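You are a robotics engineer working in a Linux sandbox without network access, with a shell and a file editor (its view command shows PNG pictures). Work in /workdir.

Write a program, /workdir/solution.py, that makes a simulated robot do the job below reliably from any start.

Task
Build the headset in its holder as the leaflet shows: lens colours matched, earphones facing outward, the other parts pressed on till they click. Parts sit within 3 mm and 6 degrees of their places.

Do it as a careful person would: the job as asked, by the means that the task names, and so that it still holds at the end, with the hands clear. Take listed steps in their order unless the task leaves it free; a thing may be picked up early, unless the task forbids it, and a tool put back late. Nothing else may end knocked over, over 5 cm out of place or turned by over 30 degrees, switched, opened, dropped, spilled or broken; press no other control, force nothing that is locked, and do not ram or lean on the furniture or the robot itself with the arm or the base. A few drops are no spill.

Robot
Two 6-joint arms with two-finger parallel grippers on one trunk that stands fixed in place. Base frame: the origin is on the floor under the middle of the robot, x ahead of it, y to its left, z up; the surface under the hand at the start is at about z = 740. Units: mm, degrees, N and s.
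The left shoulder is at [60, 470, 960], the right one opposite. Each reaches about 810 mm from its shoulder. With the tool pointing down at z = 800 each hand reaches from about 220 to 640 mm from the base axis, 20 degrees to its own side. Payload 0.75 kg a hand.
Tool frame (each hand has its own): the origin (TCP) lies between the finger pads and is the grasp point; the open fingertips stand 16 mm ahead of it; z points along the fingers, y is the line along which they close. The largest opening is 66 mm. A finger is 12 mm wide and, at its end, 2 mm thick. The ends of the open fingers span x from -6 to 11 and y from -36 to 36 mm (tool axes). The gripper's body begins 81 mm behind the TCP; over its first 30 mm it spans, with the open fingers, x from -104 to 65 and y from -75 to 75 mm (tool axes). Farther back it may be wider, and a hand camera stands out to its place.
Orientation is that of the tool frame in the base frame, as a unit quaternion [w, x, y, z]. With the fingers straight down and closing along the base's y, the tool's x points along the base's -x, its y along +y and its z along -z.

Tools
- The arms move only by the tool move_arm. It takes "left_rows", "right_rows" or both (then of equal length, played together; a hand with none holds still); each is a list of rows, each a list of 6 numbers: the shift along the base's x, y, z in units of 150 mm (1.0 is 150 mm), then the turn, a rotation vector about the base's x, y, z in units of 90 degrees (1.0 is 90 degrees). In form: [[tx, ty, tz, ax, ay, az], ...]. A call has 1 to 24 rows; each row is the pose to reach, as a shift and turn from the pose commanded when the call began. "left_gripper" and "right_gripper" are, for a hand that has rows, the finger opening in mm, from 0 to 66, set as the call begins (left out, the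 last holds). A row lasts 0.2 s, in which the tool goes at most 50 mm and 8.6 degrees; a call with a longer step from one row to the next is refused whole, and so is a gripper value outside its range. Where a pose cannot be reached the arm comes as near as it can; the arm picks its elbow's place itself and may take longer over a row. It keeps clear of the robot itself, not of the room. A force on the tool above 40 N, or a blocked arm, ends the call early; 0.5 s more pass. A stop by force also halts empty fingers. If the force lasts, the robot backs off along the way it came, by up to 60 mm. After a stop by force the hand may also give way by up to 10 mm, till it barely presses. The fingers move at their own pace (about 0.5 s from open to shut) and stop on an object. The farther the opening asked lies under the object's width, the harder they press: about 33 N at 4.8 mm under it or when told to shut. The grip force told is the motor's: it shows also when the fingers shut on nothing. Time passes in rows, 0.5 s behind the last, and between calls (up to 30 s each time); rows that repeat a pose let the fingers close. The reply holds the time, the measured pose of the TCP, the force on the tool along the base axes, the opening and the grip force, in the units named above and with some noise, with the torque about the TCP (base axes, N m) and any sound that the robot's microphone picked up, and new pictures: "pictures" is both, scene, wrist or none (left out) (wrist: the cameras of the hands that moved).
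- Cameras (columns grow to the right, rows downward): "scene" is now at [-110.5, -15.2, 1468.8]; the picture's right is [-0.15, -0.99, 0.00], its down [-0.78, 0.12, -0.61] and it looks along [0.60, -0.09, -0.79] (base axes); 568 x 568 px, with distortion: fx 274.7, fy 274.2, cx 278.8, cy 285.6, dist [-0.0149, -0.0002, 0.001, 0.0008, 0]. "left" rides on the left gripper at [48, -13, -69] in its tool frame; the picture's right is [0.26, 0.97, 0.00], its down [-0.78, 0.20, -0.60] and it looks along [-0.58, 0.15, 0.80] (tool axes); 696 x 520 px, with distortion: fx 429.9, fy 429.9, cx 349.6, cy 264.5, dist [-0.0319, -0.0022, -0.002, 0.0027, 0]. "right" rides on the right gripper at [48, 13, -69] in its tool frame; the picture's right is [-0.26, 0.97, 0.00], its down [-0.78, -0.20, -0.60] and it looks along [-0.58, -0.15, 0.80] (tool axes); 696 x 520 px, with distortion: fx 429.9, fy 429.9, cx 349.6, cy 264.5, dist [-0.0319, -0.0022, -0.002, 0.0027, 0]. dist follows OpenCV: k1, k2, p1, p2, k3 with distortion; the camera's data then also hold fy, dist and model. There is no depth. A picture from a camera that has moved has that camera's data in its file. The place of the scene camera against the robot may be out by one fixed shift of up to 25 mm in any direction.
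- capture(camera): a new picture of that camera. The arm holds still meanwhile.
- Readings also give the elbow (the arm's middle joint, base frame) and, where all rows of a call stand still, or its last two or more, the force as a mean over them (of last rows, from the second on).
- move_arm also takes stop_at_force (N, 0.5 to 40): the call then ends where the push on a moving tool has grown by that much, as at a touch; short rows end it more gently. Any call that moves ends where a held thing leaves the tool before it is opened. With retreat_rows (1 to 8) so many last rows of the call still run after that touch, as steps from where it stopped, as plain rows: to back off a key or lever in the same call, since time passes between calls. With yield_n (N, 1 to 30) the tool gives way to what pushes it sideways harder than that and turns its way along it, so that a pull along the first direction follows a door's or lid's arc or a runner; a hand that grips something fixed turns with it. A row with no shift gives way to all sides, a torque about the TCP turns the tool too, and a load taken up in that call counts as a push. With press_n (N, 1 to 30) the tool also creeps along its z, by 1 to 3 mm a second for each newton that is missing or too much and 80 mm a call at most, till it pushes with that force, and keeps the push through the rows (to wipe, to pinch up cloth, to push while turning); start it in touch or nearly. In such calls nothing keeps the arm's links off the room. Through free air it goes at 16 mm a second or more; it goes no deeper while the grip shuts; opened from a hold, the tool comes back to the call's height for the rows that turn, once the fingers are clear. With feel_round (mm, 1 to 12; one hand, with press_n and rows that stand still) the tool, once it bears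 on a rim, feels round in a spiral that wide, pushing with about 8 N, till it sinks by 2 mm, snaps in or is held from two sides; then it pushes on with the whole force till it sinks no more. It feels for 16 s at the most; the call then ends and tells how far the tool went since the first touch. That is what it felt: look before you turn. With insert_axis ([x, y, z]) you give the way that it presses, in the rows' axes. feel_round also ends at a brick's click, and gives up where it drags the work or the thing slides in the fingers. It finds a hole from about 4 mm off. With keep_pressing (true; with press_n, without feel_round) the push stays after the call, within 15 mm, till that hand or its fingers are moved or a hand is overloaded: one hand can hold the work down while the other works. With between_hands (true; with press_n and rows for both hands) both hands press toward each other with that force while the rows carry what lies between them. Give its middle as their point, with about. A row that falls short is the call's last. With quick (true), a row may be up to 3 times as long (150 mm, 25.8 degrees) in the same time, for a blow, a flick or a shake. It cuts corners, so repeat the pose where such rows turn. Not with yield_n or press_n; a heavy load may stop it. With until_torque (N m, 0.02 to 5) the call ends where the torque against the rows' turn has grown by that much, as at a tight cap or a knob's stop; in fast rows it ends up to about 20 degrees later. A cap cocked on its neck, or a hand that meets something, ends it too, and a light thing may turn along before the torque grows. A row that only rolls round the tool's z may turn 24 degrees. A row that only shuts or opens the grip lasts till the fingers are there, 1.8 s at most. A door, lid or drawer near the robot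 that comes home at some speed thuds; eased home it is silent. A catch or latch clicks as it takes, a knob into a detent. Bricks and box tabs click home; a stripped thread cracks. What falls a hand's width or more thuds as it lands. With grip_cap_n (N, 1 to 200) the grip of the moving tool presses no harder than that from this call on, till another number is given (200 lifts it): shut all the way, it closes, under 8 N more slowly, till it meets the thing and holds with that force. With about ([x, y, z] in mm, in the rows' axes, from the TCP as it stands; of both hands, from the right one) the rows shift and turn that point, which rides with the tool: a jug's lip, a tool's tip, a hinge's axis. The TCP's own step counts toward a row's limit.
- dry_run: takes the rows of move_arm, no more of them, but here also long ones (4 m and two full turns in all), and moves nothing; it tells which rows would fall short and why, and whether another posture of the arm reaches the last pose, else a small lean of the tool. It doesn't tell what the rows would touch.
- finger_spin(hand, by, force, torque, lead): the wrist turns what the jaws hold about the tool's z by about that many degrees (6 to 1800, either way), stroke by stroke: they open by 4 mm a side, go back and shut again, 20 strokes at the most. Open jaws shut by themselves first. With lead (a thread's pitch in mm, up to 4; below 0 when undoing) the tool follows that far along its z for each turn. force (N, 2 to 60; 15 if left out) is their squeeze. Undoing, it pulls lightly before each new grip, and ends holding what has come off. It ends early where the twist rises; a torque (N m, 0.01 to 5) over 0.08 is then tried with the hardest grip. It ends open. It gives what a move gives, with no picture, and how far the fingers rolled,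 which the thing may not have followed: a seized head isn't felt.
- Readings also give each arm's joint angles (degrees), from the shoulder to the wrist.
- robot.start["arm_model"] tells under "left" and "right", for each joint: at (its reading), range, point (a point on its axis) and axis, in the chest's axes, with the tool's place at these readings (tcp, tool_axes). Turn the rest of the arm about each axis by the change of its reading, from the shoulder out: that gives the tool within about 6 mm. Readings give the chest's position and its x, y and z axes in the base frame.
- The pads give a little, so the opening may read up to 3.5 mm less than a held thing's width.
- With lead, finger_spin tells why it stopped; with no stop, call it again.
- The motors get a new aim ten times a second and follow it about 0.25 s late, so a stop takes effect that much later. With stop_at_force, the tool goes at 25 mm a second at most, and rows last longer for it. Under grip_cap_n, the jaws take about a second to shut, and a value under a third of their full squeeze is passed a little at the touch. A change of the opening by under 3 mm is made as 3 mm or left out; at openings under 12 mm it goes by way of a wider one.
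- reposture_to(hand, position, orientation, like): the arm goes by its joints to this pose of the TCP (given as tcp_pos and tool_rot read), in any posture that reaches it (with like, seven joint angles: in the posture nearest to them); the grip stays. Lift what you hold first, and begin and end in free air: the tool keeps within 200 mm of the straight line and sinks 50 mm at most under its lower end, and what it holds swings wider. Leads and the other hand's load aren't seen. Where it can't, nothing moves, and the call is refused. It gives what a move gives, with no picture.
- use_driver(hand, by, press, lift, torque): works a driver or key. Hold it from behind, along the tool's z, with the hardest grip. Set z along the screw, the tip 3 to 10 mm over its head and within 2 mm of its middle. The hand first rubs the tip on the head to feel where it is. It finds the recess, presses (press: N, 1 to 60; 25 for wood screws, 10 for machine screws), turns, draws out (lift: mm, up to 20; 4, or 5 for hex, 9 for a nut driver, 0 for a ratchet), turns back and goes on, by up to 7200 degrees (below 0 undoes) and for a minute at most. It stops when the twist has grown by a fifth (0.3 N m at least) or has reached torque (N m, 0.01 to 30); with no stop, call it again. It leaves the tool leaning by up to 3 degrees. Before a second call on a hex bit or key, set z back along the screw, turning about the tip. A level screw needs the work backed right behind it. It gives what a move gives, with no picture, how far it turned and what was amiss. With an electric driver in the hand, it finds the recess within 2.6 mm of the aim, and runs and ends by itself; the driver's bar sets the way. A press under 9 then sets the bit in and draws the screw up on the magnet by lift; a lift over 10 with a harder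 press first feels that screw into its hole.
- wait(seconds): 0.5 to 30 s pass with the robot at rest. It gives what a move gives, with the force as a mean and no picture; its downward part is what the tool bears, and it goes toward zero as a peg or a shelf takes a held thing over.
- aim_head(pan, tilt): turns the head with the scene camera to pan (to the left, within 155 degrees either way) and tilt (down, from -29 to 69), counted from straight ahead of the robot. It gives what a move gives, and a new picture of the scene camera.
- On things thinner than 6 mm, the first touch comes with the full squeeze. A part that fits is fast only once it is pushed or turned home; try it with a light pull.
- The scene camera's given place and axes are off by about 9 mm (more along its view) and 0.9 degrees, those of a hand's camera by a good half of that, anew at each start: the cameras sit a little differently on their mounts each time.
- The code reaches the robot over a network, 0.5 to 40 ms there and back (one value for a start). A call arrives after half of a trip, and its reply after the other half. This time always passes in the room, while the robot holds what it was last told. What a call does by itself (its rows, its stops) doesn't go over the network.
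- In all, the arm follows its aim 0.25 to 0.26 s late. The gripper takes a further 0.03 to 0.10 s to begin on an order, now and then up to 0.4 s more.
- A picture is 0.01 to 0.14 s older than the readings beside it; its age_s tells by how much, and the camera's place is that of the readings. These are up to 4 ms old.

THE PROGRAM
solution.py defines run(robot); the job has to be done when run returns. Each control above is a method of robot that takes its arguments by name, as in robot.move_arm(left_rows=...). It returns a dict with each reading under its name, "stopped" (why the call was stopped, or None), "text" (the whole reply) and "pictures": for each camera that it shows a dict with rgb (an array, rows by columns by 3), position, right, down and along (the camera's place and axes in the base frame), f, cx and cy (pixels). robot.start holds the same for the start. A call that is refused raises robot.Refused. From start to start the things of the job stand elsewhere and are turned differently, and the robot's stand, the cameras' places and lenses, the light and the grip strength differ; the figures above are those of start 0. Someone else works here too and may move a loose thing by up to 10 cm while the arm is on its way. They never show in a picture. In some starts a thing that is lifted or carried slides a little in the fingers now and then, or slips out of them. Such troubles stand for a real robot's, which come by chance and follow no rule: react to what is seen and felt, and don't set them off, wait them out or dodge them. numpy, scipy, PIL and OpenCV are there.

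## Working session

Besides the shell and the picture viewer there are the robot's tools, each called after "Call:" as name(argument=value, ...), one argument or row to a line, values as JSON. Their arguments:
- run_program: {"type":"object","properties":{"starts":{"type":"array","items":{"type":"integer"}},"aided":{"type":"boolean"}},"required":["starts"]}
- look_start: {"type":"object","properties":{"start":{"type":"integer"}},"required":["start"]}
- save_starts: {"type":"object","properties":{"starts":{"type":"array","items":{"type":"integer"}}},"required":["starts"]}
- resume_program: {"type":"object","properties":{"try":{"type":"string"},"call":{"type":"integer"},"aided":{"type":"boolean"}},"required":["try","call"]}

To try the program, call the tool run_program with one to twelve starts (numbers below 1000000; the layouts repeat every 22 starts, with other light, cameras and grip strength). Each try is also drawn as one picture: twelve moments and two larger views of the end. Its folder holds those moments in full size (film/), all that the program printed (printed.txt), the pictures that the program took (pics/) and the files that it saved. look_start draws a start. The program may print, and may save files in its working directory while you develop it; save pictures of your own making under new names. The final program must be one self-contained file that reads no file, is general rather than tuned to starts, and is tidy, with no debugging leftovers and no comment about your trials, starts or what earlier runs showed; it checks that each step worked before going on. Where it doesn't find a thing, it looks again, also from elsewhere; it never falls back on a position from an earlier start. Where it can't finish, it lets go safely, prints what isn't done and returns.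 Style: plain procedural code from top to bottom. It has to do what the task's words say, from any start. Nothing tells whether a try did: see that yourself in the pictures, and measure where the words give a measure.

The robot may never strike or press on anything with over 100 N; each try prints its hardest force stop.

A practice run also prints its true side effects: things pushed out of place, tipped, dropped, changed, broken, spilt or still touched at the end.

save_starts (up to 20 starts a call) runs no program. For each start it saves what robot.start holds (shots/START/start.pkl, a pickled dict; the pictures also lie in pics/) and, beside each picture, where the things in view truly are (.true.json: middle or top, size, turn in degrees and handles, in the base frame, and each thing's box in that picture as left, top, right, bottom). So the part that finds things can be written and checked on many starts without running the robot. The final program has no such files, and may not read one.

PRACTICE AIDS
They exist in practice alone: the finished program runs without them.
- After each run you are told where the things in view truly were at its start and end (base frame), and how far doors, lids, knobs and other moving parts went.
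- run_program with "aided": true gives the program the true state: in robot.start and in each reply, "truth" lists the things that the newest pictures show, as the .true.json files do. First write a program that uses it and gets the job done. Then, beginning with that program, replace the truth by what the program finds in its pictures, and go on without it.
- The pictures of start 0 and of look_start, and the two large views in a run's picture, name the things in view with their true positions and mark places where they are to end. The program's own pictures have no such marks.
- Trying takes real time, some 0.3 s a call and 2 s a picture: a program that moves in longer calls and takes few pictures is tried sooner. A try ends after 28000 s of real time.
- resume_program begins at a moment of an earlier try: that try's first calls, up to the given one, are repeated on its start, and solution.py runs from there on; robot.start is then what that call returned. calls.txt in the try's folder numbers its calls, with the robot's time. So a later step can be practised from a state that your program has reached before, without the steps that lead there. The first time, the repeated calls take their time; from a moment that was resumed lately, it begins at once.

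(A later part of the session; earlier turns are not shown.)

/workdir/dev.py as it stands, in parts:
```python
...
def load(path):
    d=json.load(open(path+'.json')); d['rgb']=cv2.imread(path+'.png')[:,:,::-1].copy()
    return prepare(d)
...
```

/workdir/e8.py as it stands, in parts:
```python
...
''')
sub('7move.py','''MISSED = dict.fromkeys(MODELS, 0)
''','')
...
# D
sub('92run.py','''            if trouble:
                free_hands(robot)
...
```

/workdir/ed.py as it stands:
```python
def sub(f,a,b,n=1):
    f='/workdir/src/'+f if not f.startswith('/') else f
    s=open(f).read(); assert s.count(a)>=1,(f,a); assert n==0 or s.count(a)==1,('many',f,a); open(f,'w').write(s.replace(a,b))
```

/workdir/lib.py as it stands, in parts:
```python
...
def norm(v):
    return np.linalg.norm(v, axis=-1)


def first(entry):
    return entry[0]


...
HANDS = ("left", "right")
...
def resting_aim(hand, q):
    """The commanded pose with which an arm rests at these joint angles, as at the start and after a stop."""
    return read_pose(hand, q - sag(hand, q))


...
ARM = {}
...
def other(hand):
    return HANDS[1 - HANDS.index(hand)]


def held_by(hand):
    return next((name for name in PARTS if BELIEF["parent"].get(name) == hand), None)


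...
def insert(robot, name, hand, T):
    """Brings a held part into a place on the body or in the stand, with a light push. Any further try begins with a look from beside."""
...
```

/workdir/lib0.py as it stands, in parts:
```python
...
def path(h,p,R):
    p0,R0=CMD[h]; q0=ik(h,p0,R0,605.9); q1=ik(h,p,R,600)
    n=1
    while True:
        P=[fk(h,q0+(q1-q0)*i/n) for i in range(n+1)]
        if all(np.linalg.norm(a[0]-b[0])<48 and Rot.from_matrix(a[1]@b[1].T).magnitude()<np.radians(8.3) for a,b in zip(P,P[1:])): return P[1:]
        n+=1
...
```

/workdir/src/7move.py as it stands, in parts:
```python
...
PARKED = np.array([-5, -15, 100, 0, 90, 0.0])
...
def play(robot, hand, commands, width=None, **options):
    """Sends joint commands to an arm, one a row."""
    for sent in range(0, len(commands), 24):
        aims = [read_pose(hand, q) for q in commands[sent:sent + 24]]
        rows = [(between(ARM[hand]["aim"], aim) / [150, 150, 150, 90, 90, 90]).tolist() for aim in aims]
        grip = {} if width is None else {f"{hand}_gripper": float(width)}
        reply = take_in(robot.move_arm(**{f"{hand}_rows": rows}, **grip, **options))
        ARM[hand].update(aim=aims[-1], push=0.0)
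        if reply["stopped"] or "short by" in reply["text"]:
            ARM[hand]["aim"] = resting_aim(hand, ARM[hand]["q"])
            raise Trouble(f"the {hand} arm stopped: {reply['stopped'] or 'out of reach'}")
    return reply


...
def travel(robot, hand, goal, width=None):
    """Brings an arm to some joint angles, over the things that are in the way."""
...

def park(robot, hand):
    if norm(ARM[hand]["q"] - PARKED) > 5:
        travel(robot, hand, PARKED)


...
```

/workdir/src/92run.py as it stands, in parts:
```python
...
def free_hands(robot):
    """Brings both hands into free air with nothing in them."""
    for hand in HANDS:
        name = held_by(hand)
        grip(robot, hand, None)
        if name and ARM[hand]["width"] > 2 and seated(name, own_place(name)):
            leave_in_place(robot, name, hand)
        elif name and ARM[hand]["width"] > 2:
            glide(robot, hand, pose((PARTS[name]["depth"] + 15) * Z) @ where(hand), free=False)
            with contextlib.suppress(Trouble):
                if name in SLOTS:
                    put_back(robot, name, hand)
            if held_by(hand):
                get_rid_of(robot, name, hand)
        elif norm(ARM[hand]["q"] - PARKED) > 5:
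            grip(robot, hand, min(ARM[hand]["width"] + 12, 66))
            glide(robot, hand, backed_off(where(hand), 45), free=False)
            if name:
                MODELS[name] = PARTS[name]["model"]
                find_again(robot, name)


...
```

View /workdir/runs/027_start140/film.png

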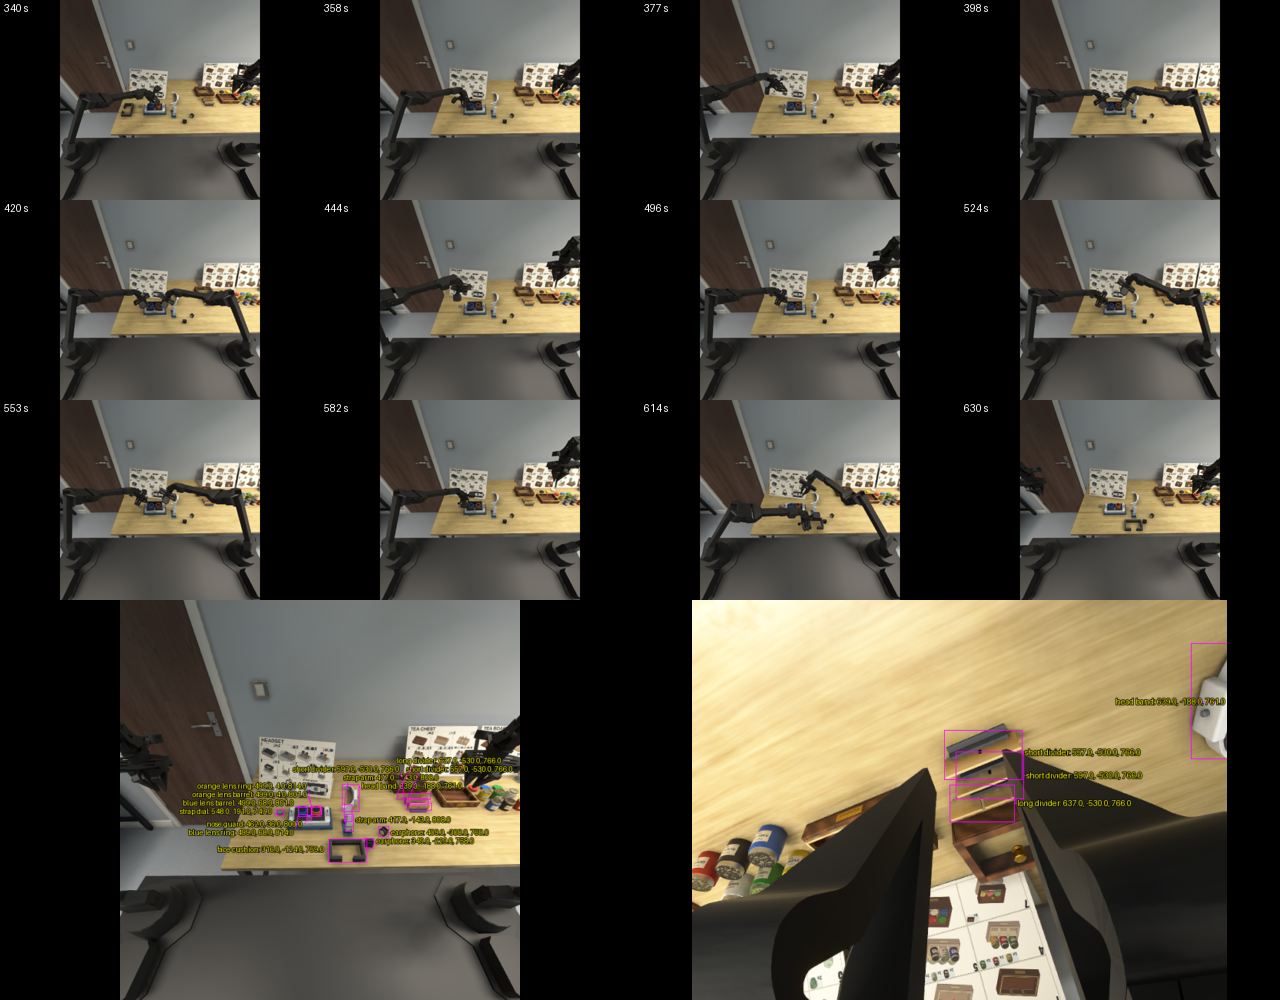

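```bash
cd /workdir; cat > t_calls.py <<'EOF'
import pickle,sys,numpy as np
np.set_printoptions(precision=1,suppress=True,linewidth=200)
L=pickle.load(open(f'runs/{sys.argv[1]}/log.pkl','rb')); a,b=int(sys.argv[2]),int(sys.argv[3])
for e in L:
    if e[0]=='call' and a<=e[1]<=b:
        r=e[4]
        if e[2]!='move_arm': print(e[1],e[2],e[3]); continue
        h='left' if 'left_rows' in e[3] else 'right'
        print(e[1],h,len(e[3][h+'_rows']),'tcp',np.array(r[h+'_tcp_pos']),'aimprev',None if e[5][h] is None else e[5][h][:3,3],'q',np.array(r[h+'_joint angles']),'F',np.array(r[h+'_ft_force']),r['stopped'] or '')
        if 'short' in r['text'] or len(sys.argv)>4: print('    ',r['text'][:600].replace('\n',' | '))
EOF
python3 t_calls.py 027_start140 29 93
```

```text
29 capture {'camera': 'left'}
30 right 2 tcp [ 379.8 -468.5 1169.4] aimprev [ 354.1 -496.6 1098.9] q [  6.1  -3.5   0.   73.4 -10.1 111.2   8. ] F [-0.3 -0.3 -1.7] 
31 left 20 tcp [491.5 111.9 862.9] aimprev [459.   96.8 890.2] q [35.7 32.9  0.  84.6 18.  39.7 87. ] F [ 6.5 -4.7 -1.8] 
32 capture {'camera': 'left'}
33 left 3 tcp [491.7 112.1 844.6] aimprev [496.5 109.4 886.6] q [35.7 34.3  0.  86.1 19.4 36.3 84.8] F [ 1.  -0.5  2.5] 
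34 left 2 tcp [490.3 112.5 844.2] aimprev [490.8 106.3 853.8] q [35.8 34.3  0.  86.  18.7 36.8 85.7] F [-2.9  1.6 -2.2] 
35 left 2 tcp [491.3 111.5 845.9] aimprev [494.7 103.1 866.9] q [35.8 34.3  0.  85.7 18.6 37.  85.7] F [-3.2  2.8 -0.9] 
36 left 7 tcp [492.2 110.8 842.7] aimprev [495.  102.2 867.7] q [35.8 34.7  0.  85.8 19.3 36.2 84.9] F [0.3 0.8 7.8] 
37 right 23 tcp [514.6  -7.  936.3] aimprev [ 354.1 -496.6 1098.9] q [  43.7   41.3    0.    57.1    7.7   48.5 -124.2] F [-7.6 -7.1 -1.3] 
38 capture {'camera': 'right'}
39 right 9 tcp [515.6  -8.9 913.8] aimprev [492.1 -29.8 874.6] q [  43.6   41.9    0.    60.4    8.1   44.3 -125.4] F [2.3 2.3 2.4] 
40 right 8 tcp [513.6 -12.5 906.6] aimprev [494.8 -36.9 848.9] q [  43.6   42.1    0.    61.     7.5   44.8 -124.4] F [2.6 2.5 1.9] 
41 right 7 tcp [510.5 -14.8 899.8] aimprev [490.5 -39.5 840.3] q [  43.6   42.4    0.    61.4    7.7   45.4 -125.3] F [2.2 1.9 2. ] 
42 right 8 tcp [507.8 -19.1 926.2] aimprev [488.2 -42.8 832.2] q [  43.6   41.9    0.    56.2    6.3   54.  -123.2] F [6.6 7.  0.1] 
43 left 7 tcp [492.4 111.5 841.5] aimprev [490.3 108.4 843.9] q [35.7 34.8  0.  85.9 19.1 36.  84.8] F [-0.3  0.5 11.9] 
44 right 7 tcp [506.1 -22.3 947.6] aimprev [484.6 -45.4 871.8] q [  43.6   41.3    0.    52.7    5.6   59.3 -122.2] F [7.9 7.8 0.5] 
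45 left 7 tcp [492.5 111.  841.4] aimprev [487.6 110.5 835.6] q [35.8 34.8  0.  85.8 19.1 36.  85.1] F [-0.5  0.2 15.7] 
46 right 7 tcp [503.5 -24.5 963.6] aimprev [482.6 -48.8 894.1] q [  43.6   41.     0.    49.9    5.3   63.4 -121.9] F [2.  2.7 0. ] 
47 left 7 tcp [492.5 111.4 841.3] aimprev [483.6 112.8 827.6] q [35.8 34.8  0.  85.9 19.  35.9 84.8] F [-1.2  2.6 20. ] 
48 right 7 tcp [501.  -28.  971.2] aimprev [480.3 -52.  906.9] q [  43.6   41.     0.    47.9    5.    66.7 -121.1] F [ 0.7  1.1 -0.5] 
49 left 7 tcp [492.5 111.3 841.3] aimprev [479.5 115.5 819.7] q [35.8 34.8  0.  85.9 19.  35.8 84.9] F [ 4.4 -2.7 26.2] 
50 right 7 tcp [499.3 -31.5 968.7] aimprev [478.  -55.2 914.6] q [  43.6   41.     0.    48.2    4.6   67.5 -121.2] F [8.  7.2 0.7] 
51 left 7 tcp [492.6 112.2 841.3] aimprev [475.3 118.  811.8] q [35.8 34.8  0.  85.9 18.4 36.  85.4] F [ 1.6  0.5 30.1] 
52 right 7 tcp [494.2 -36.2 955.7] aimprev [474.9 -58.8 913.5] q [  43.6   40.3    0.    51.6    4.7   66.3 -121.2] F [8.7 7.7 1.8] 
53 left 7 tcp [492.5 112.3 841.2] aimprev [471.  120.8 804.2] q [35.8 34.8  0.  85.9 18.4 36.  85.6] F [ 0.1  0.6 31.8] 
54 right 7 tcp [489.  -41.3 935.2] aimprev [470.4 -63.3 901.5] q [  43.6   39.6    0.    56.4    4.8   63.3 -121.7] F [7.8 6.8 0.2] 
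55 left 7 tcp [492.5 112.7 841.1] aimprev [467.1 122.3 798.2] q [35.8 34.7  0.  85.9 18.1 36.  85.9] F [ 2.5  0.5 36.5] 
56 right 7 tcp [485.3 -44.3 914.6] aimprev [465.3 -67.7 880.6] q [  43.5   39.5    0.    60.6    5.2   59.6 -122.4] F [ 1.9  2.9 -0.1] 
57 right 7 tcp [480.5 -48.3 891.4] aimprev [461.5 -70.7 852.4] q [  43.5   39.9    0.    64.2    5.6   56.6 -123.1] F [-2.5 -2.3  0.1] 
58 right 7 tcp [476.6 -51.9 864.1] aimprev [457.5 -74.  824.6] q [  43.5   41.     0.    67.4    5.9   53.1 -123.8] F [0.4 0.6 1.3] 
59 left 7 tcp [492.  111.  841.5] aimprev [463.2 123.9 792.2] q [36.1 34.5  0.  86.5 18.5 34.9 85.8] F [1.3 0.8 7.7] 
60 right 7 tcp [484.5 -42.4 888.1] aimprev [452.7 -77.9 794.6] q [  43.5   39.8    0.    65.8    6.4   52.3 -123.9] F [-1.  -0.8 -3.5] 
61 left 4 tcp [486.6 109.9 868.2] aimprev [486.4 105.9 843.9] q [36.5 31.4  0.  86.3 17.  38.1 88.2] F [ 0.4  0.6 -3.3] 
62 right 5 tcp [502.4 -25.3 962.3] aimprev [464.5 -65.7 841.3] q [  43.5   38.2    0.    56.1    6.    57.2 -122.8] F [ 0.7  0.  -3.8] 
63 left 1 tcp [486.8 109.5 869.1] aimprev [491.5 100.  897.4] q [36.5 31.4  0.  86.2 17.  38.1 88.2] F [ 0.7  0.4 -4. ] 
64 left 1 tcp [488.4 109.  870.6] aimprev [491.5 100.  897.4] q [36.5 31.3  0.  86.2 17.  37.7 88.2] F [ 4.6 -1.7 -2.8] 
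65 left 5 tcp [472.1 122.4 909. ] aimprev [491.5 100.  897.4] q [36.2 24.3  0.  90.1 16.6 40.6 88.9] F [ 7.1 -5.3 -1.5] 
66 right 1 tcp [502.6 -25.3 964.4] aimprev [479.7 -50.3 918.3] q [  43.5   38.1    0.    55.9    6.    57.2 -122.7] F [ 0.9  1.  -2.8] 
67 right 1 tcp [503.7 -25.2 968.2] aimprev [479.7 -50.3 918.3] q [  43.5   38.1    0.    55.2    5.7   57.8 -122.4] F [-1.7 -2.1 -3.7] 
68 right 5 tcp [ 511.2  -24.3 1046.4] aimprev [479.7 -50.3 918.3] q [  43.    35.7    0.    46.5    5.8   63.1 -122.2] F [ 2.9  3.9 -1.6] 
69 right 23 tcp [ 382.1 -467.1 1166.3] aimprev [ 486.1  -55.4 1000.1] q [  6.4  -2.9   0.   73.3 -10.2 111.2   7.9] F [7.3 1.5 4.3] 
70 left 4 tcp [442.8  80.7 999.1] aimprev [475.2 121.1 930.5] q [37.1 19.5  0.  83.  30.4 51.8 86.7] F [ 0.3 -0.1 -3. ] 
71 capture {'camera': 'left'}
72 left 11 tcp [532.3 122.3 894.1] aimprev [ 442.6   72.7 1027.9] q [ 20.6  40.9   0.   79.4  70.7  57.7 109.3] F [-6.8  2.4  1.2] 
73 capture {'camera': 'left'}
74 right 2 tcp [ 381.1 -466.8 1166.1] aimprev [ 352.2 -497.9 1097.2] q [  6.3  -3.    0.   73.5  -9.9 111.3   8. ] F [1.3 1.7 0.1] 
75 left 24 tcp [460.4 102.6 869. ] aimprev [536.5 118.  908.9] q [ 34.   35.    0.   79.7  29.4  55.1 -37.7] F [ 8.1 -4.  -2.5] 
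76 left 5 tcp [454.6 101.  873. ] aimprev [461.6  95.  892.4] q [ 36.6  33.5   0.   80.1  22.   54.3 -62. ] F [ 8.1 -6.1 -1.5] 
77 capture {'camera': 'left'}
78 left 3 tcp [454.9  88.2 844.8] aimprev [456.2  94.1 895.6] q [ 37.6  37.5   0.   78.7  23.1  51.9 -61.6] F [-4.8  4.4  1. ] 
79 capture {'camera': 'left'}
80 left 2 tcp [456.2  82.1 831.8] aimprev [457.4  78.8 858.3] q [ 37.9  39.7   0.   77.5  23.9  51.1 -62. ] F [-6.7  5.4  0.8] 
81 left 2 tcp [456.6  78.3 826.7] aimprev [458.6  71.9 846.3] q [ 38.3  40.4   0.   77.2  23.7  50.2 -61.7] F [-4.4  4.7  1.1] 
82 left 2 tcp [456.2  77.8 826.9] aimprev [459.   69.  840.8] q [ 38.5  40.4   0.   77.1  23.2  50.2 -61.3] F [-1.1  1.3 -1.8] 
83 left 2 tcp [455.9  77.4 827.4] aimprev [459.3  67.9 849.7] q [ 38.5  40.4   0.   77.1  23.4  50.3 -61.7] F [ 0.6 -1.2 -1.7] 
84 left 1 tcp [456.2  77.3 827.7] aimprev [460.9  70.8 848.3] q [ 38.4  40.4   0.   77.   23.5  50.4 -61.7] F [-1.6  1.6  0.2] 
85 left 4 tcp [455.   79.  862.8] aimprev [460.9  70.8 848.3] q [ 38.4  37.4   0.   75.1  21.7  55.5 -59.2] F [-0.8  0.5 -4.9] 
86 capture {'camera': 'left'}
87 left 2 tcp [457.5  76.4 855.1] aimprev [460.3  70.5 893.5] q [ 38.5  38.3   0.   75.1  22.1  54.2 -59.8] F [ 1.  -1.5  2.7] 
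88 capture {'camera': 'left'}
89 right 14 tcp [466.6 -32.  984.3] aimprev [ 353.7 -496.6 1098.1] q [ 44.   39.9   0.   46.2   9.8  76.5 -11.7] F [-3.6 -2.7 -1.4] 
90 capture {'camera': 'right'}
91 right 24 tcp [489.1 -28.5 967.5] aimprev [444.7 -57.1 919.7] q [36.7 60.1  0.  14.2 29.4 95.3 42.7] F [ 1.2  1.  -0.5] 
     clock: 598.6 | left_tcp_pos: [455.9, 76.6, 853.4] | left_tool_rot: [0.134, 0.676, 0.71, -0.145] | left_ft_force: [0.0, -0.5, 1.2] | left_ft_torque: [0.09, 0.08, -0.01] | left_gripper_width: 11.1 | left_gripper_force: 33.4 | left_joint angles: [38.5, 38.4, 0.0, 75.2, 22.1, 54.1, -59.9] | left_elbow: [242.2, 324.9, 1158.1] | right_tcp_pos: [489.1, -28.5, 967.5] | right_tool_rot: [-0.091, 0.005, 0.965, 0.248] | right_ft_force: [1.2, 1.0, -0.5] | right_ft_torque: [-0.07, -0.06, 0.09] | right_gripper_width: 11.9 | right_gripper_force: 0.0 | right_joint angles: [36.7, 60.1, 0.0, 14.2, 29.4, 95.3, 42.7] | right_elbow: [291.9, -297.
92 left 1 tcp [455.8  76.6 853.2] aimprev [455.7  70.6 865.5] q [ 38.6  38.4   0.   75.2  22.1  54.1 -59.9] F [1.4 0.3 1.5] 
93 left 3 tcp [454.7  78.2 868.2] aimprev [455.7  70.6 865.5] q [ 38.6  37.1   0.   74.4  21.2  56.6 -58.7] F [-0.1  0.8 -3.4] 
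```

```bash
cd /workdir; cat src/3arm.py | sed -n 40,68p; python3 - <<'EOF'
import pickle,numpy as np
np.set_printoptions(precision=1,suppress=True,linewidth=200)
L=pickle.load(open('runs/025_start140/log.pkl','rb'))
for e in L:
    if e[0]=='call' and 271<=e[1]<=279 and e[2]=='move_arm':
        r=e[4]; print(e[1],[k for k in e[3]],'L',r['left_tcp_pos'],r['left_ft_force'],'R',r['right_tcp_pos'],r['right_ft_force'],'aims',e[5]['left'][:3,3],e[5]['right'][:3,3])
        if r['stopped']: print(r['text'][700:])
L=pickle.load(open('runs/027_start140/log.pkl','rb'))
for e in L:
    if e[0]=='call' and e[1]==91: print(e[4]['text'][600:])
EOF
```

```text
                  np.arctan2(W[..., 2, 1], -W[..., 2, 0])], -1)
    return (np.degrees(q) + [0, -ELBOW_BEND, ELBOW_BEND, 0, 0, 0]) * MIRROR[hand]


def sag(hand, q):
    """Degrees by which the arm's own weight pulls each joint off its command."""
    frames = links(hand, q)
    weights = [(2, 7.85, 0.7 * frames[2, :3, 3]), (3, 7.36, apply(frames[2], 0.55 * FOREARM * Z)),
               (5, 1.18, apply(frames[5], 45 * Z)), (6, 7.06, apply(frames[5], [-8, 0, 95]))]
    torque = sum(-np.degrees(joint_slopes(hand, q, point)[2]) * newtons / 1000 * (np.arange(6) < carried_by)
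                 for carried_by, newtons, point in weights)
    return torque * [0, 0.135, 0.135, 0.9, 0.5, 0]


def resting_aim(hand, q):
    """The commanded pose with which an arm rests at these joint angles, as at the start and after a stop."""
    return read_pose(hand, q - sag(hand, q))


def told_pose(reply, hand):
    return pose(reply[f"{hand}_tcp_pos"], Rotation.from_quat(np.roll(reply[f"{hand}_tool_rot"], -1)).as_matrix())


def told_angles(reply, hand):
    """The joint angles, sharpened with the more finely told pose of the tool."""
    q = np.delete(reply[f"{hand}_joint angles"], 2)
    scale = np.array([0.08] * 3 + [0.04] * 3)
    slopes = np.vstack([joint_slopes(hand, q) / scale[:, None], np.eye(6) / 0.04])
    return q + np.linalg.lstsq(slopes, np.r_[between(read_pose(hand, q), told_pose(reply, hand)) / scale, np.zeros(6)], rcond=None)[0]
271 ['right_rows'] L [487.9, 109.9, 843.6] [-3.2, 1.3, 33.8] R [484.9, -34.9, 838.8] [-1.0, 0.6, 28.9] aims [468.  127.9 796.8] [469.  -53.4 791.4]
272 ['right_rows'] L [487.3, 109.7, 843.5] [7.3, -3.9, 24.8] R [484.6, -35.1, 838.8] [6.9, 4.7, 36.6] aims [468.  127.9 796.8] [466.2 -56.3 784.6]
273 ['left_rows'] L [486.6, 107.6, 846.1] [-1.7, 0.7, 0.8] R [484.3, -34.6, 839.3] [-1.4, -1.5, 0.9] aims [468.  127.9 796.8] [463.4 -59.2 777.8]
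.2, 959.7]
chest axes: [[1.0, 0.0, 0.0001], [0.0, 1.0, 0.0], [-0.0001, 0.0, 1.0]]
head pan, tilt: [0.0, 45.0]
stops so far: 1, the hardest at 42 N
stopped in row 6 (left hand): the force on the tool passed its limit at 42 N (the readings are from after the stop); the commanded pose is now the measured one
274 ['left_rows'] L [486.3, 107.7, 845.9] [-2.1, 1.1, 0.3] R [484.3, -34.7, 839.5] [-1.8, -1.7, 0.1] aims [490.6 104.3 859.8] [463.4 -59.2 777.8]
275 ['left_rows', 'left_gripper'] L [487.6, 106.2, 847.5] [3.9, -2.8, 2.3] R [484.4, -34.8, 839.5] [-1.9, -1.9, 0.3] aims [490.6 104.3 859.8] [463.4 -59.2 777.8]
276 ['left_rows'] L [478.5, 127.4, 882.5] [5.8, -5.3, -1.4] R [484.5, -34.8, 839.5] [-0.6, -1.5, 0.2] aims [490.6 104.3 859.8] [463.4 -59.2 777.8]
277 ['right_rows'] L [478.5, 127.6, 882.6] [7.1, -5.6, -1.3] R [484.5, -34.8, 839.5] [-0.8, -0.8, -0.4] aims [482.2 124.8 904.3] [463.4 -59.2 777.8]
278 ['right_rows', 'right_gripper'] L [478.4, 127.7, 882.6] [6.1, -4.6, -2.7] R [486.1, -33.1, 842.2] [5.3, 4.2, 2.2] aims [482.2 124.8 904.3] [463.4 -59.2 777.8]
279 ['right_rows'] L [478.3, 127.9, 882.7] [5.9, -4.1, -2.1] R [504.1, -22.3, 952.1] [8.2, 7.2, -0.2] aims [482.2 124.8 904.3] [463.4 -59.2 777.8]
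1, 1057.9]
right hand out of reach, approached as far as the arm can: row 9 (row 9: the arm is stretched; short by 5.0 mm and 8.0 degrees)
right joints allow a turn about the tool's z of: [130.0, -220.0]
chest position: [0.0, -0.0, 959.8]
chest axes: [[1.0, 0.0, 0.0], [0.0, 1.0, 0.0], [0.0, 0.0, 1.0]]
head pan, tilt: [0.0, 45.0]
stops so far: 1, the hardest at 42 N
```

```bash
cd /workdir; grep -h '! move_arm' runs/0*/notes.txt | grep -o 'stopped.*' | sed 's/[0-9]\+/N/g' | sort | uniq -c; python3 - <<'EOF'
import pickle,glob,numpy as np
np.set_printoptions(precision=1,suppress=True,linewidth=200)
import sys; sys.path.insert(0,'.')
import lib
# after each stop: the other hand's offset between aim and resting aim, before and after its next long move
for f in sorted(glob.glob('runs/02[0-5]*/log.pkl')):
    if 'stopped in' not in open(f.replace('log.pkl','notes.txt')).read(): continue
    L=[e for e in pickle.load(open(f,'rb')) if e[0]=='call' and 'left_tcp_pos' in e[4]]
    for i,e in enumerate(L):
        if e[4].get('stopped'):
            h='right' if 'left_rows' in e[3] else 'left'
            print(f[5:17],e[1],e[4]['stopped'][:90],'| other moved',np.array(e[4][h+'_tcp_pos'])-L[i-1][4][h+'_tcp_pos'],'F',np.array(L[i-1][4][h+'_ft_force']),np.array(e[4][h+'_ft_force']))
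EOF
```

```text
      5 stopped in row N (left hand): the force on the tool passed its limit at N N (the readings are from after the stop); the commanded pose is now the measured one
     15 stopped in row N (right hand): the force on the tool passed its limit at N N (the readings are from after the stop); the commanded pose is now the measured one
      3 stopped in row N (right hand): the held thing left the tool; the commanded pose is now the measured one
020_start51/ 150 stopped in row 7 (left hand): the force on the tool passed its limit at 40 N (the readings | other moved [0. 0. 0.] F [0.7 0.3 0.9] [0.5 0.6 0.7]
020_start64/ 533 stopped in row 3 (right hand): the force on the tool passed its limit at 41 N (the reading | other moved [0. 0. 0.] F [ 0.3 -0.4  0.1] [ 0.4 -0.4 -0.4]
020_start64/ 537 stopped in row 19 (right hand): the held thing left the tool; the commanded pose is now th | other moved [-0.1  0.   0. ] F [ 0.2 -0.1  1. ] [0.3 0.5 0.2]
020_start64/ 577 stopped in row 5 (right hand): the force on the tool passed its limit at 40 N (the reading | other moved [0. 0. 0.] F [0.4 0.7 0. ] [ 0.1 -0.1  0.4]
023_start101 101 stopped in row 2 (right hand): the force on the tool passed its limit at 41 N (the reading | other moved [0. 0. 0.] F [ 0.3 -0.4 -0.1] [ 0.6  0.  -0.4]
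023_start101 179 stopped in row 7 (right hand): the force on the tool passed its limit at 41 N (the reading | other moved [0.  0.1 0. ] F [ 1.5  0.  -0.1] [-0.4 -0.4 -0.3]
023_start105 102 stopped in row 10 (left hand): the force on the tool passed its limit at 40 N (the reading | other moved [-0.1  0.   0. ] F [ 1.8 -0.3  0.8] [-0.8  0.1  0. ]
024_start114 494 stopped in row 4 (right hand): the held thing left the tool; the commanded pose is now the | other moved [0.1 0.  0.1] F [0.2 0.3 0.9] [ 0.9  0.3 -0.3]
025_start126 56 stopped in row 4 (right hand): the force on the tool passed its limit at 44 N (the reading | other moved [0.3 0.1 0. ] F [ 0.4 -0.8  0.8] [1.  0.4 1. ]
025_start126 62 stopped in row 4 (right hand): the force on the tool passed its limit at 43 N (the reading | other moved [-0.1  0.   0. ] F [0.5 0.7 0.5] [ 1.2  0.3 -0.3]
025_start126 68 stopped in row 4 (right hand): the force on the tool passed its limit at 45 N (the reading | other moved [0. 0. 0.] F [ 0.3  1.2 -0.1] [0.2 0.3 0.6]
025_start126 74 stopped in row 4 (right hand): the force on the tool passed its limit at 44 N (the reading | other moved [0. 0. 0.] F [0.4 0.5 0.2] [ 0.6 -0.1 -0.2]
025_start126 80 stopped in row 4 (right hand): the force on the tool passed its limit at 43 N (the reading | other moved [0. 0. 0.] F [ 0.6  0.5 -0.3] [0.8 0.5 0. ]
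025_start126 99 stopped in row 10 (right hand): the force on the tool passed its limit at 40 N (the readin | other moved [0. 0. 0.] F [0.  0.  0.5] [-0.1  0.6  0.1]
025_start126 212 stopped in row 3 (right hand): the force on the tool passed its limit at 41 N (the reading | other moved [0.3 0.1 0.1] F [ 1.3 -0.9  0.3] [ 1.5 -0.1  0.4]
025_start126 218 stopped in row 3 (right hand): the force on the tool passed its limit at 40 N (the reading | other moved [0. 0. 0.] F [1.6 0.  1.6] [0.  0.1 1.1]
025_start126 226 stopped in row 8 (right hand): the force on the tool passed its limit at 40 N (the reading | other moved [0. 0. 0.] F [0.7 1.  0.1] [ 0.6 -0.4  0.8]
025_start126 233 stopped in row 3 (right hand): the force on the tool passed its limit at 42 N (the reading | other moved [0. 0. 0.] F [ 1.3  0.  -0.2] [0.7 0.3 0.4]
025_start129 211 stopped in row 10 (left hand): the force on the tool passed its limit at 40 N (the reading | other moved [-0.1 -0.1 -0.1] F [0.2 0.4 0.8] [ 0.4  0.2 -0.1]
025_start140 273 stopped in row 6 (left hand): the force on the tool passed its limit at 42 N (the readings | other moved [-0.3  0.5  0.5] F [ 6.9  4.7 36.6] [-1.4 -1.5  0.9]
025_start140 312 stopped in row 6 (left hand): the force on the tool passed its limit at 43 N (the readings | other moved [-1.  -1.1 -0.7] F [2.8 1.9 0.9] [-4.3 -3.8 -0.9]
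```

```bash
cd /workdir; cat > e9.py <<'EOF'
from ed import sub
sub('7move.py','''    """Sends joint commands to an arm, one a row."""''','''    """Sends joint commands to an arm, one a row. After a stop, both arms are commanded to stay where they are."""''')
sub('7move.py','''            ARM[hand]["aim"] = resting_aim(hand, ARM[hand]["q"])
            raise Trouble''','''            for halted in HANDS if reply["stopped"] else [hand]:
                ARM[halted].update(aim=resting_aim(halted, ARM[halted]["q"]), push=0.0)
            raise Trouble''')
sub('7move.py','''def park(robot, hand):
    if norm(ARM[hand]["q"] - PARKED) > 5:
        travel(robot, hand, PARKED)
''','''def parked(hand):
    return norm(ARM[hand]["q"] - PARKED) < 5


def park(robot, hand):
    """Brings an arm out of the way. If it comes to rest far off even there, in free air, its command was not as believed."""
    if not parked(hand):
        travel(robot, hand, PARKED)
    if not parked(hand):
        ARM[hand]["aim"] = resting_aim(hand, ARM[hand]["q"])
''')
sub('92run.py','''    """Brings both hands into free air with nothing in them."""
    for hand in HANDS:''','''    """Brings both hands into free air with nothing in them, an empty one first."""
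    for hand in sorted(HANDS, key=lambda hand: bool(held_by(hand))):''')
sub('92run.py','''free=False)
            with contextlib''','''free=False)
            park(robot, other(hand))
            with contextlib''')
sub('92run.py','elif norm(ARM[hand]["q"] - PARKED) > 5:','elif not parked(hand):')
EOF
python3 e9.py && python3 build.py dbg.py; python3 - <<'EOF'
import pickle,glob,numpy as np
# how far from PARKED the arm rests after parking
P=np.array([-5,-15,100,0,90,0.]); D=[]
for f in sorted(glob.glob('/workdir/runs/02[45]*/log.pkl'))[:14]:
    L=[e for e in pickle.load(open(f,'rb')) if e[0]=='call' and e[2]=='move_arm']
    for a,b in zip(L,L[1:]):
        for h in ('left','right'):
            if h+'_rows' in a[3] and h+'_rows' not in b[3]:
                d=np.linalg.norm(np.delete(a[4][h+'_joint angles'],2)-P)
                if d<25: D.append(d)
print(len(D),np.percentile(D,[50,90,99,100]))
EOF
```

```text
154 [0.59160798 1.24329415 1.81467539 1.96723156]
```

Call:
resume_program(
  try="025_start140",
  call=284,
)

```text
start 140: the program ran to its end; ended at 862 s after 264 calls; force stops 0; side effects: none; picture: runs/028_start140/film.png
truly, at the start (base frame, mm): earphone middle [349.0, -229.0, 758.0], turned -9.0 degrees; earphone middle [409.0, -308.0, 758.0], turned 124.0 degrees; nose guard middle [387.0, -143.0, 749.0], turned 97.0 degrees; blue lens barrel middle [350.0, 351.0, 753.0], turned -160.0 degrees; orange lens barrel middle [358.0, 147.0, 753.0], turned -57.0 degrees; blue lens ring middle [371.0, 45.0, 745.0], turned -147.0 degrees; orange lens ring middle [284.0, -77.0, 745.0], turned 127.0 degrees; face cushion middle [493.0, 306.0, 759.0], turned 180.0 degrees; strap arm middle [417.0, -143.0, 808.0],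 turned 0.0 degrees; strap arm middle [477.0, -143.0, 808.0], turned 0.0 degrees; head band middle [639.0, -188.0, 761.0], turned -9.0 degrees; strap dial middle [548.0, 191.0, 747.0], turned -105.0 degrees; headset body middle [497.0, 35.0, 777.0], turned -90.0 degrees; leaflet middle [780.0, 113.0, 873.0], turned -101.0 degrees
truly, at the end (base frame, mm): earphone middle [496.0, -58.0, 856.0], turned -90.0 degrees; earphone middle [496.0, 127.0, 856.0], turned 91.0 degrees; nose guard middle [462.0, 35.0, 800.0], turned 89.0 degrees; blue lens barrel middle [500.0, 67.0, 801.0], turned -39.0 degrees; orange lens barrel middle [499.0, 3.0, 801.0], turned -116.0 degrees; blue lens ring middle [500.0, 67.0, 814.0], turned -117.0 degrees; orange lens ring middle [499.0, 3.0, 814.0], turned -172.0 degrees; face cushion middle [496.0, 35.0, 807.0], turned -90.0 degrees; strap arm middle [497.0, 122.0, 852.0], turned 91.0 degrees; strap arm middle [496.0, -52.0, 852.0], turned -90.0 degrees; head band middle [496.0, 35.0, 943.0], turned 90.0 degrees; strap dial middle [496.0, 35.0, 985.0], turned -43.0 degrees; short divider middle [557.0, -530.0, 766.0], turned -90.0 degrees; short divider middle [597.0, -530.0, 766.0], turned -90.0 degrees; long divider middle [637.0, -530.0, 766.0], turned -90.0 degrees
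```

```bash
cd /workdir; cp -r src src_v7; grep -v '] obs' runs/028_start140/notes.txt | grep -v 'bear\| grip' | head -24 | cut -c1-140
```

```text
[0 448] resumed 025_start140 284 build face cushion 0.39
[0 448] MARK build face cushion
[0 448] PLAN face cushion 2.81 left 681 body [ 0.  0. 48.] 
[0 448] TAKE face cushion left 681 lean 22
[14 465] INSERT face cushion left lean 22 [ 39.  40.  77.  23.  50. -61.]
[16 467]  catch [ 1. -1.]
[29 490]  let go [-2.5  3.5 -8.8  0.5  0.6  0.1]  
[30 490] POKE face cushion
[44 516]   ! move_arm snap 
[48 523] MARK build left strap arm
[48 523] PLAN left strap arm 3.86 left 282 body [ 0. 87. 48.] 
[48 523] TAKE left strap arm left 282 lean 45
[60 538] INSERT left strap arm left lean 44 [ 50.  30.  94. -57.  40. -85.]
[63 548]  catch [ 1. -1.]
[76 570]   ! move_arm snap 
[80 575]  let go [-3.  -0.3 -7.6 -0.5  0.3  0.6]  
[81 575] MARK build right strap arm
[81 575] PLAN right strap arm 1.54 right 15 body [  0. -87.  48.] 
[81 575] TAKE right strap arm right 15 lean 22
[94 593] INSERT right strap arm right lean 22 [  51.   47.   56.  -23.   65. -126.]
[97 602]  catch [-1. -1.]
[110 625]   ! move_arm snap 
[114 631]  let go [-1.6 -1.5 -2.1 -0.5  0.6 -0.7]  
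[115 631] MARK build left earphone
```

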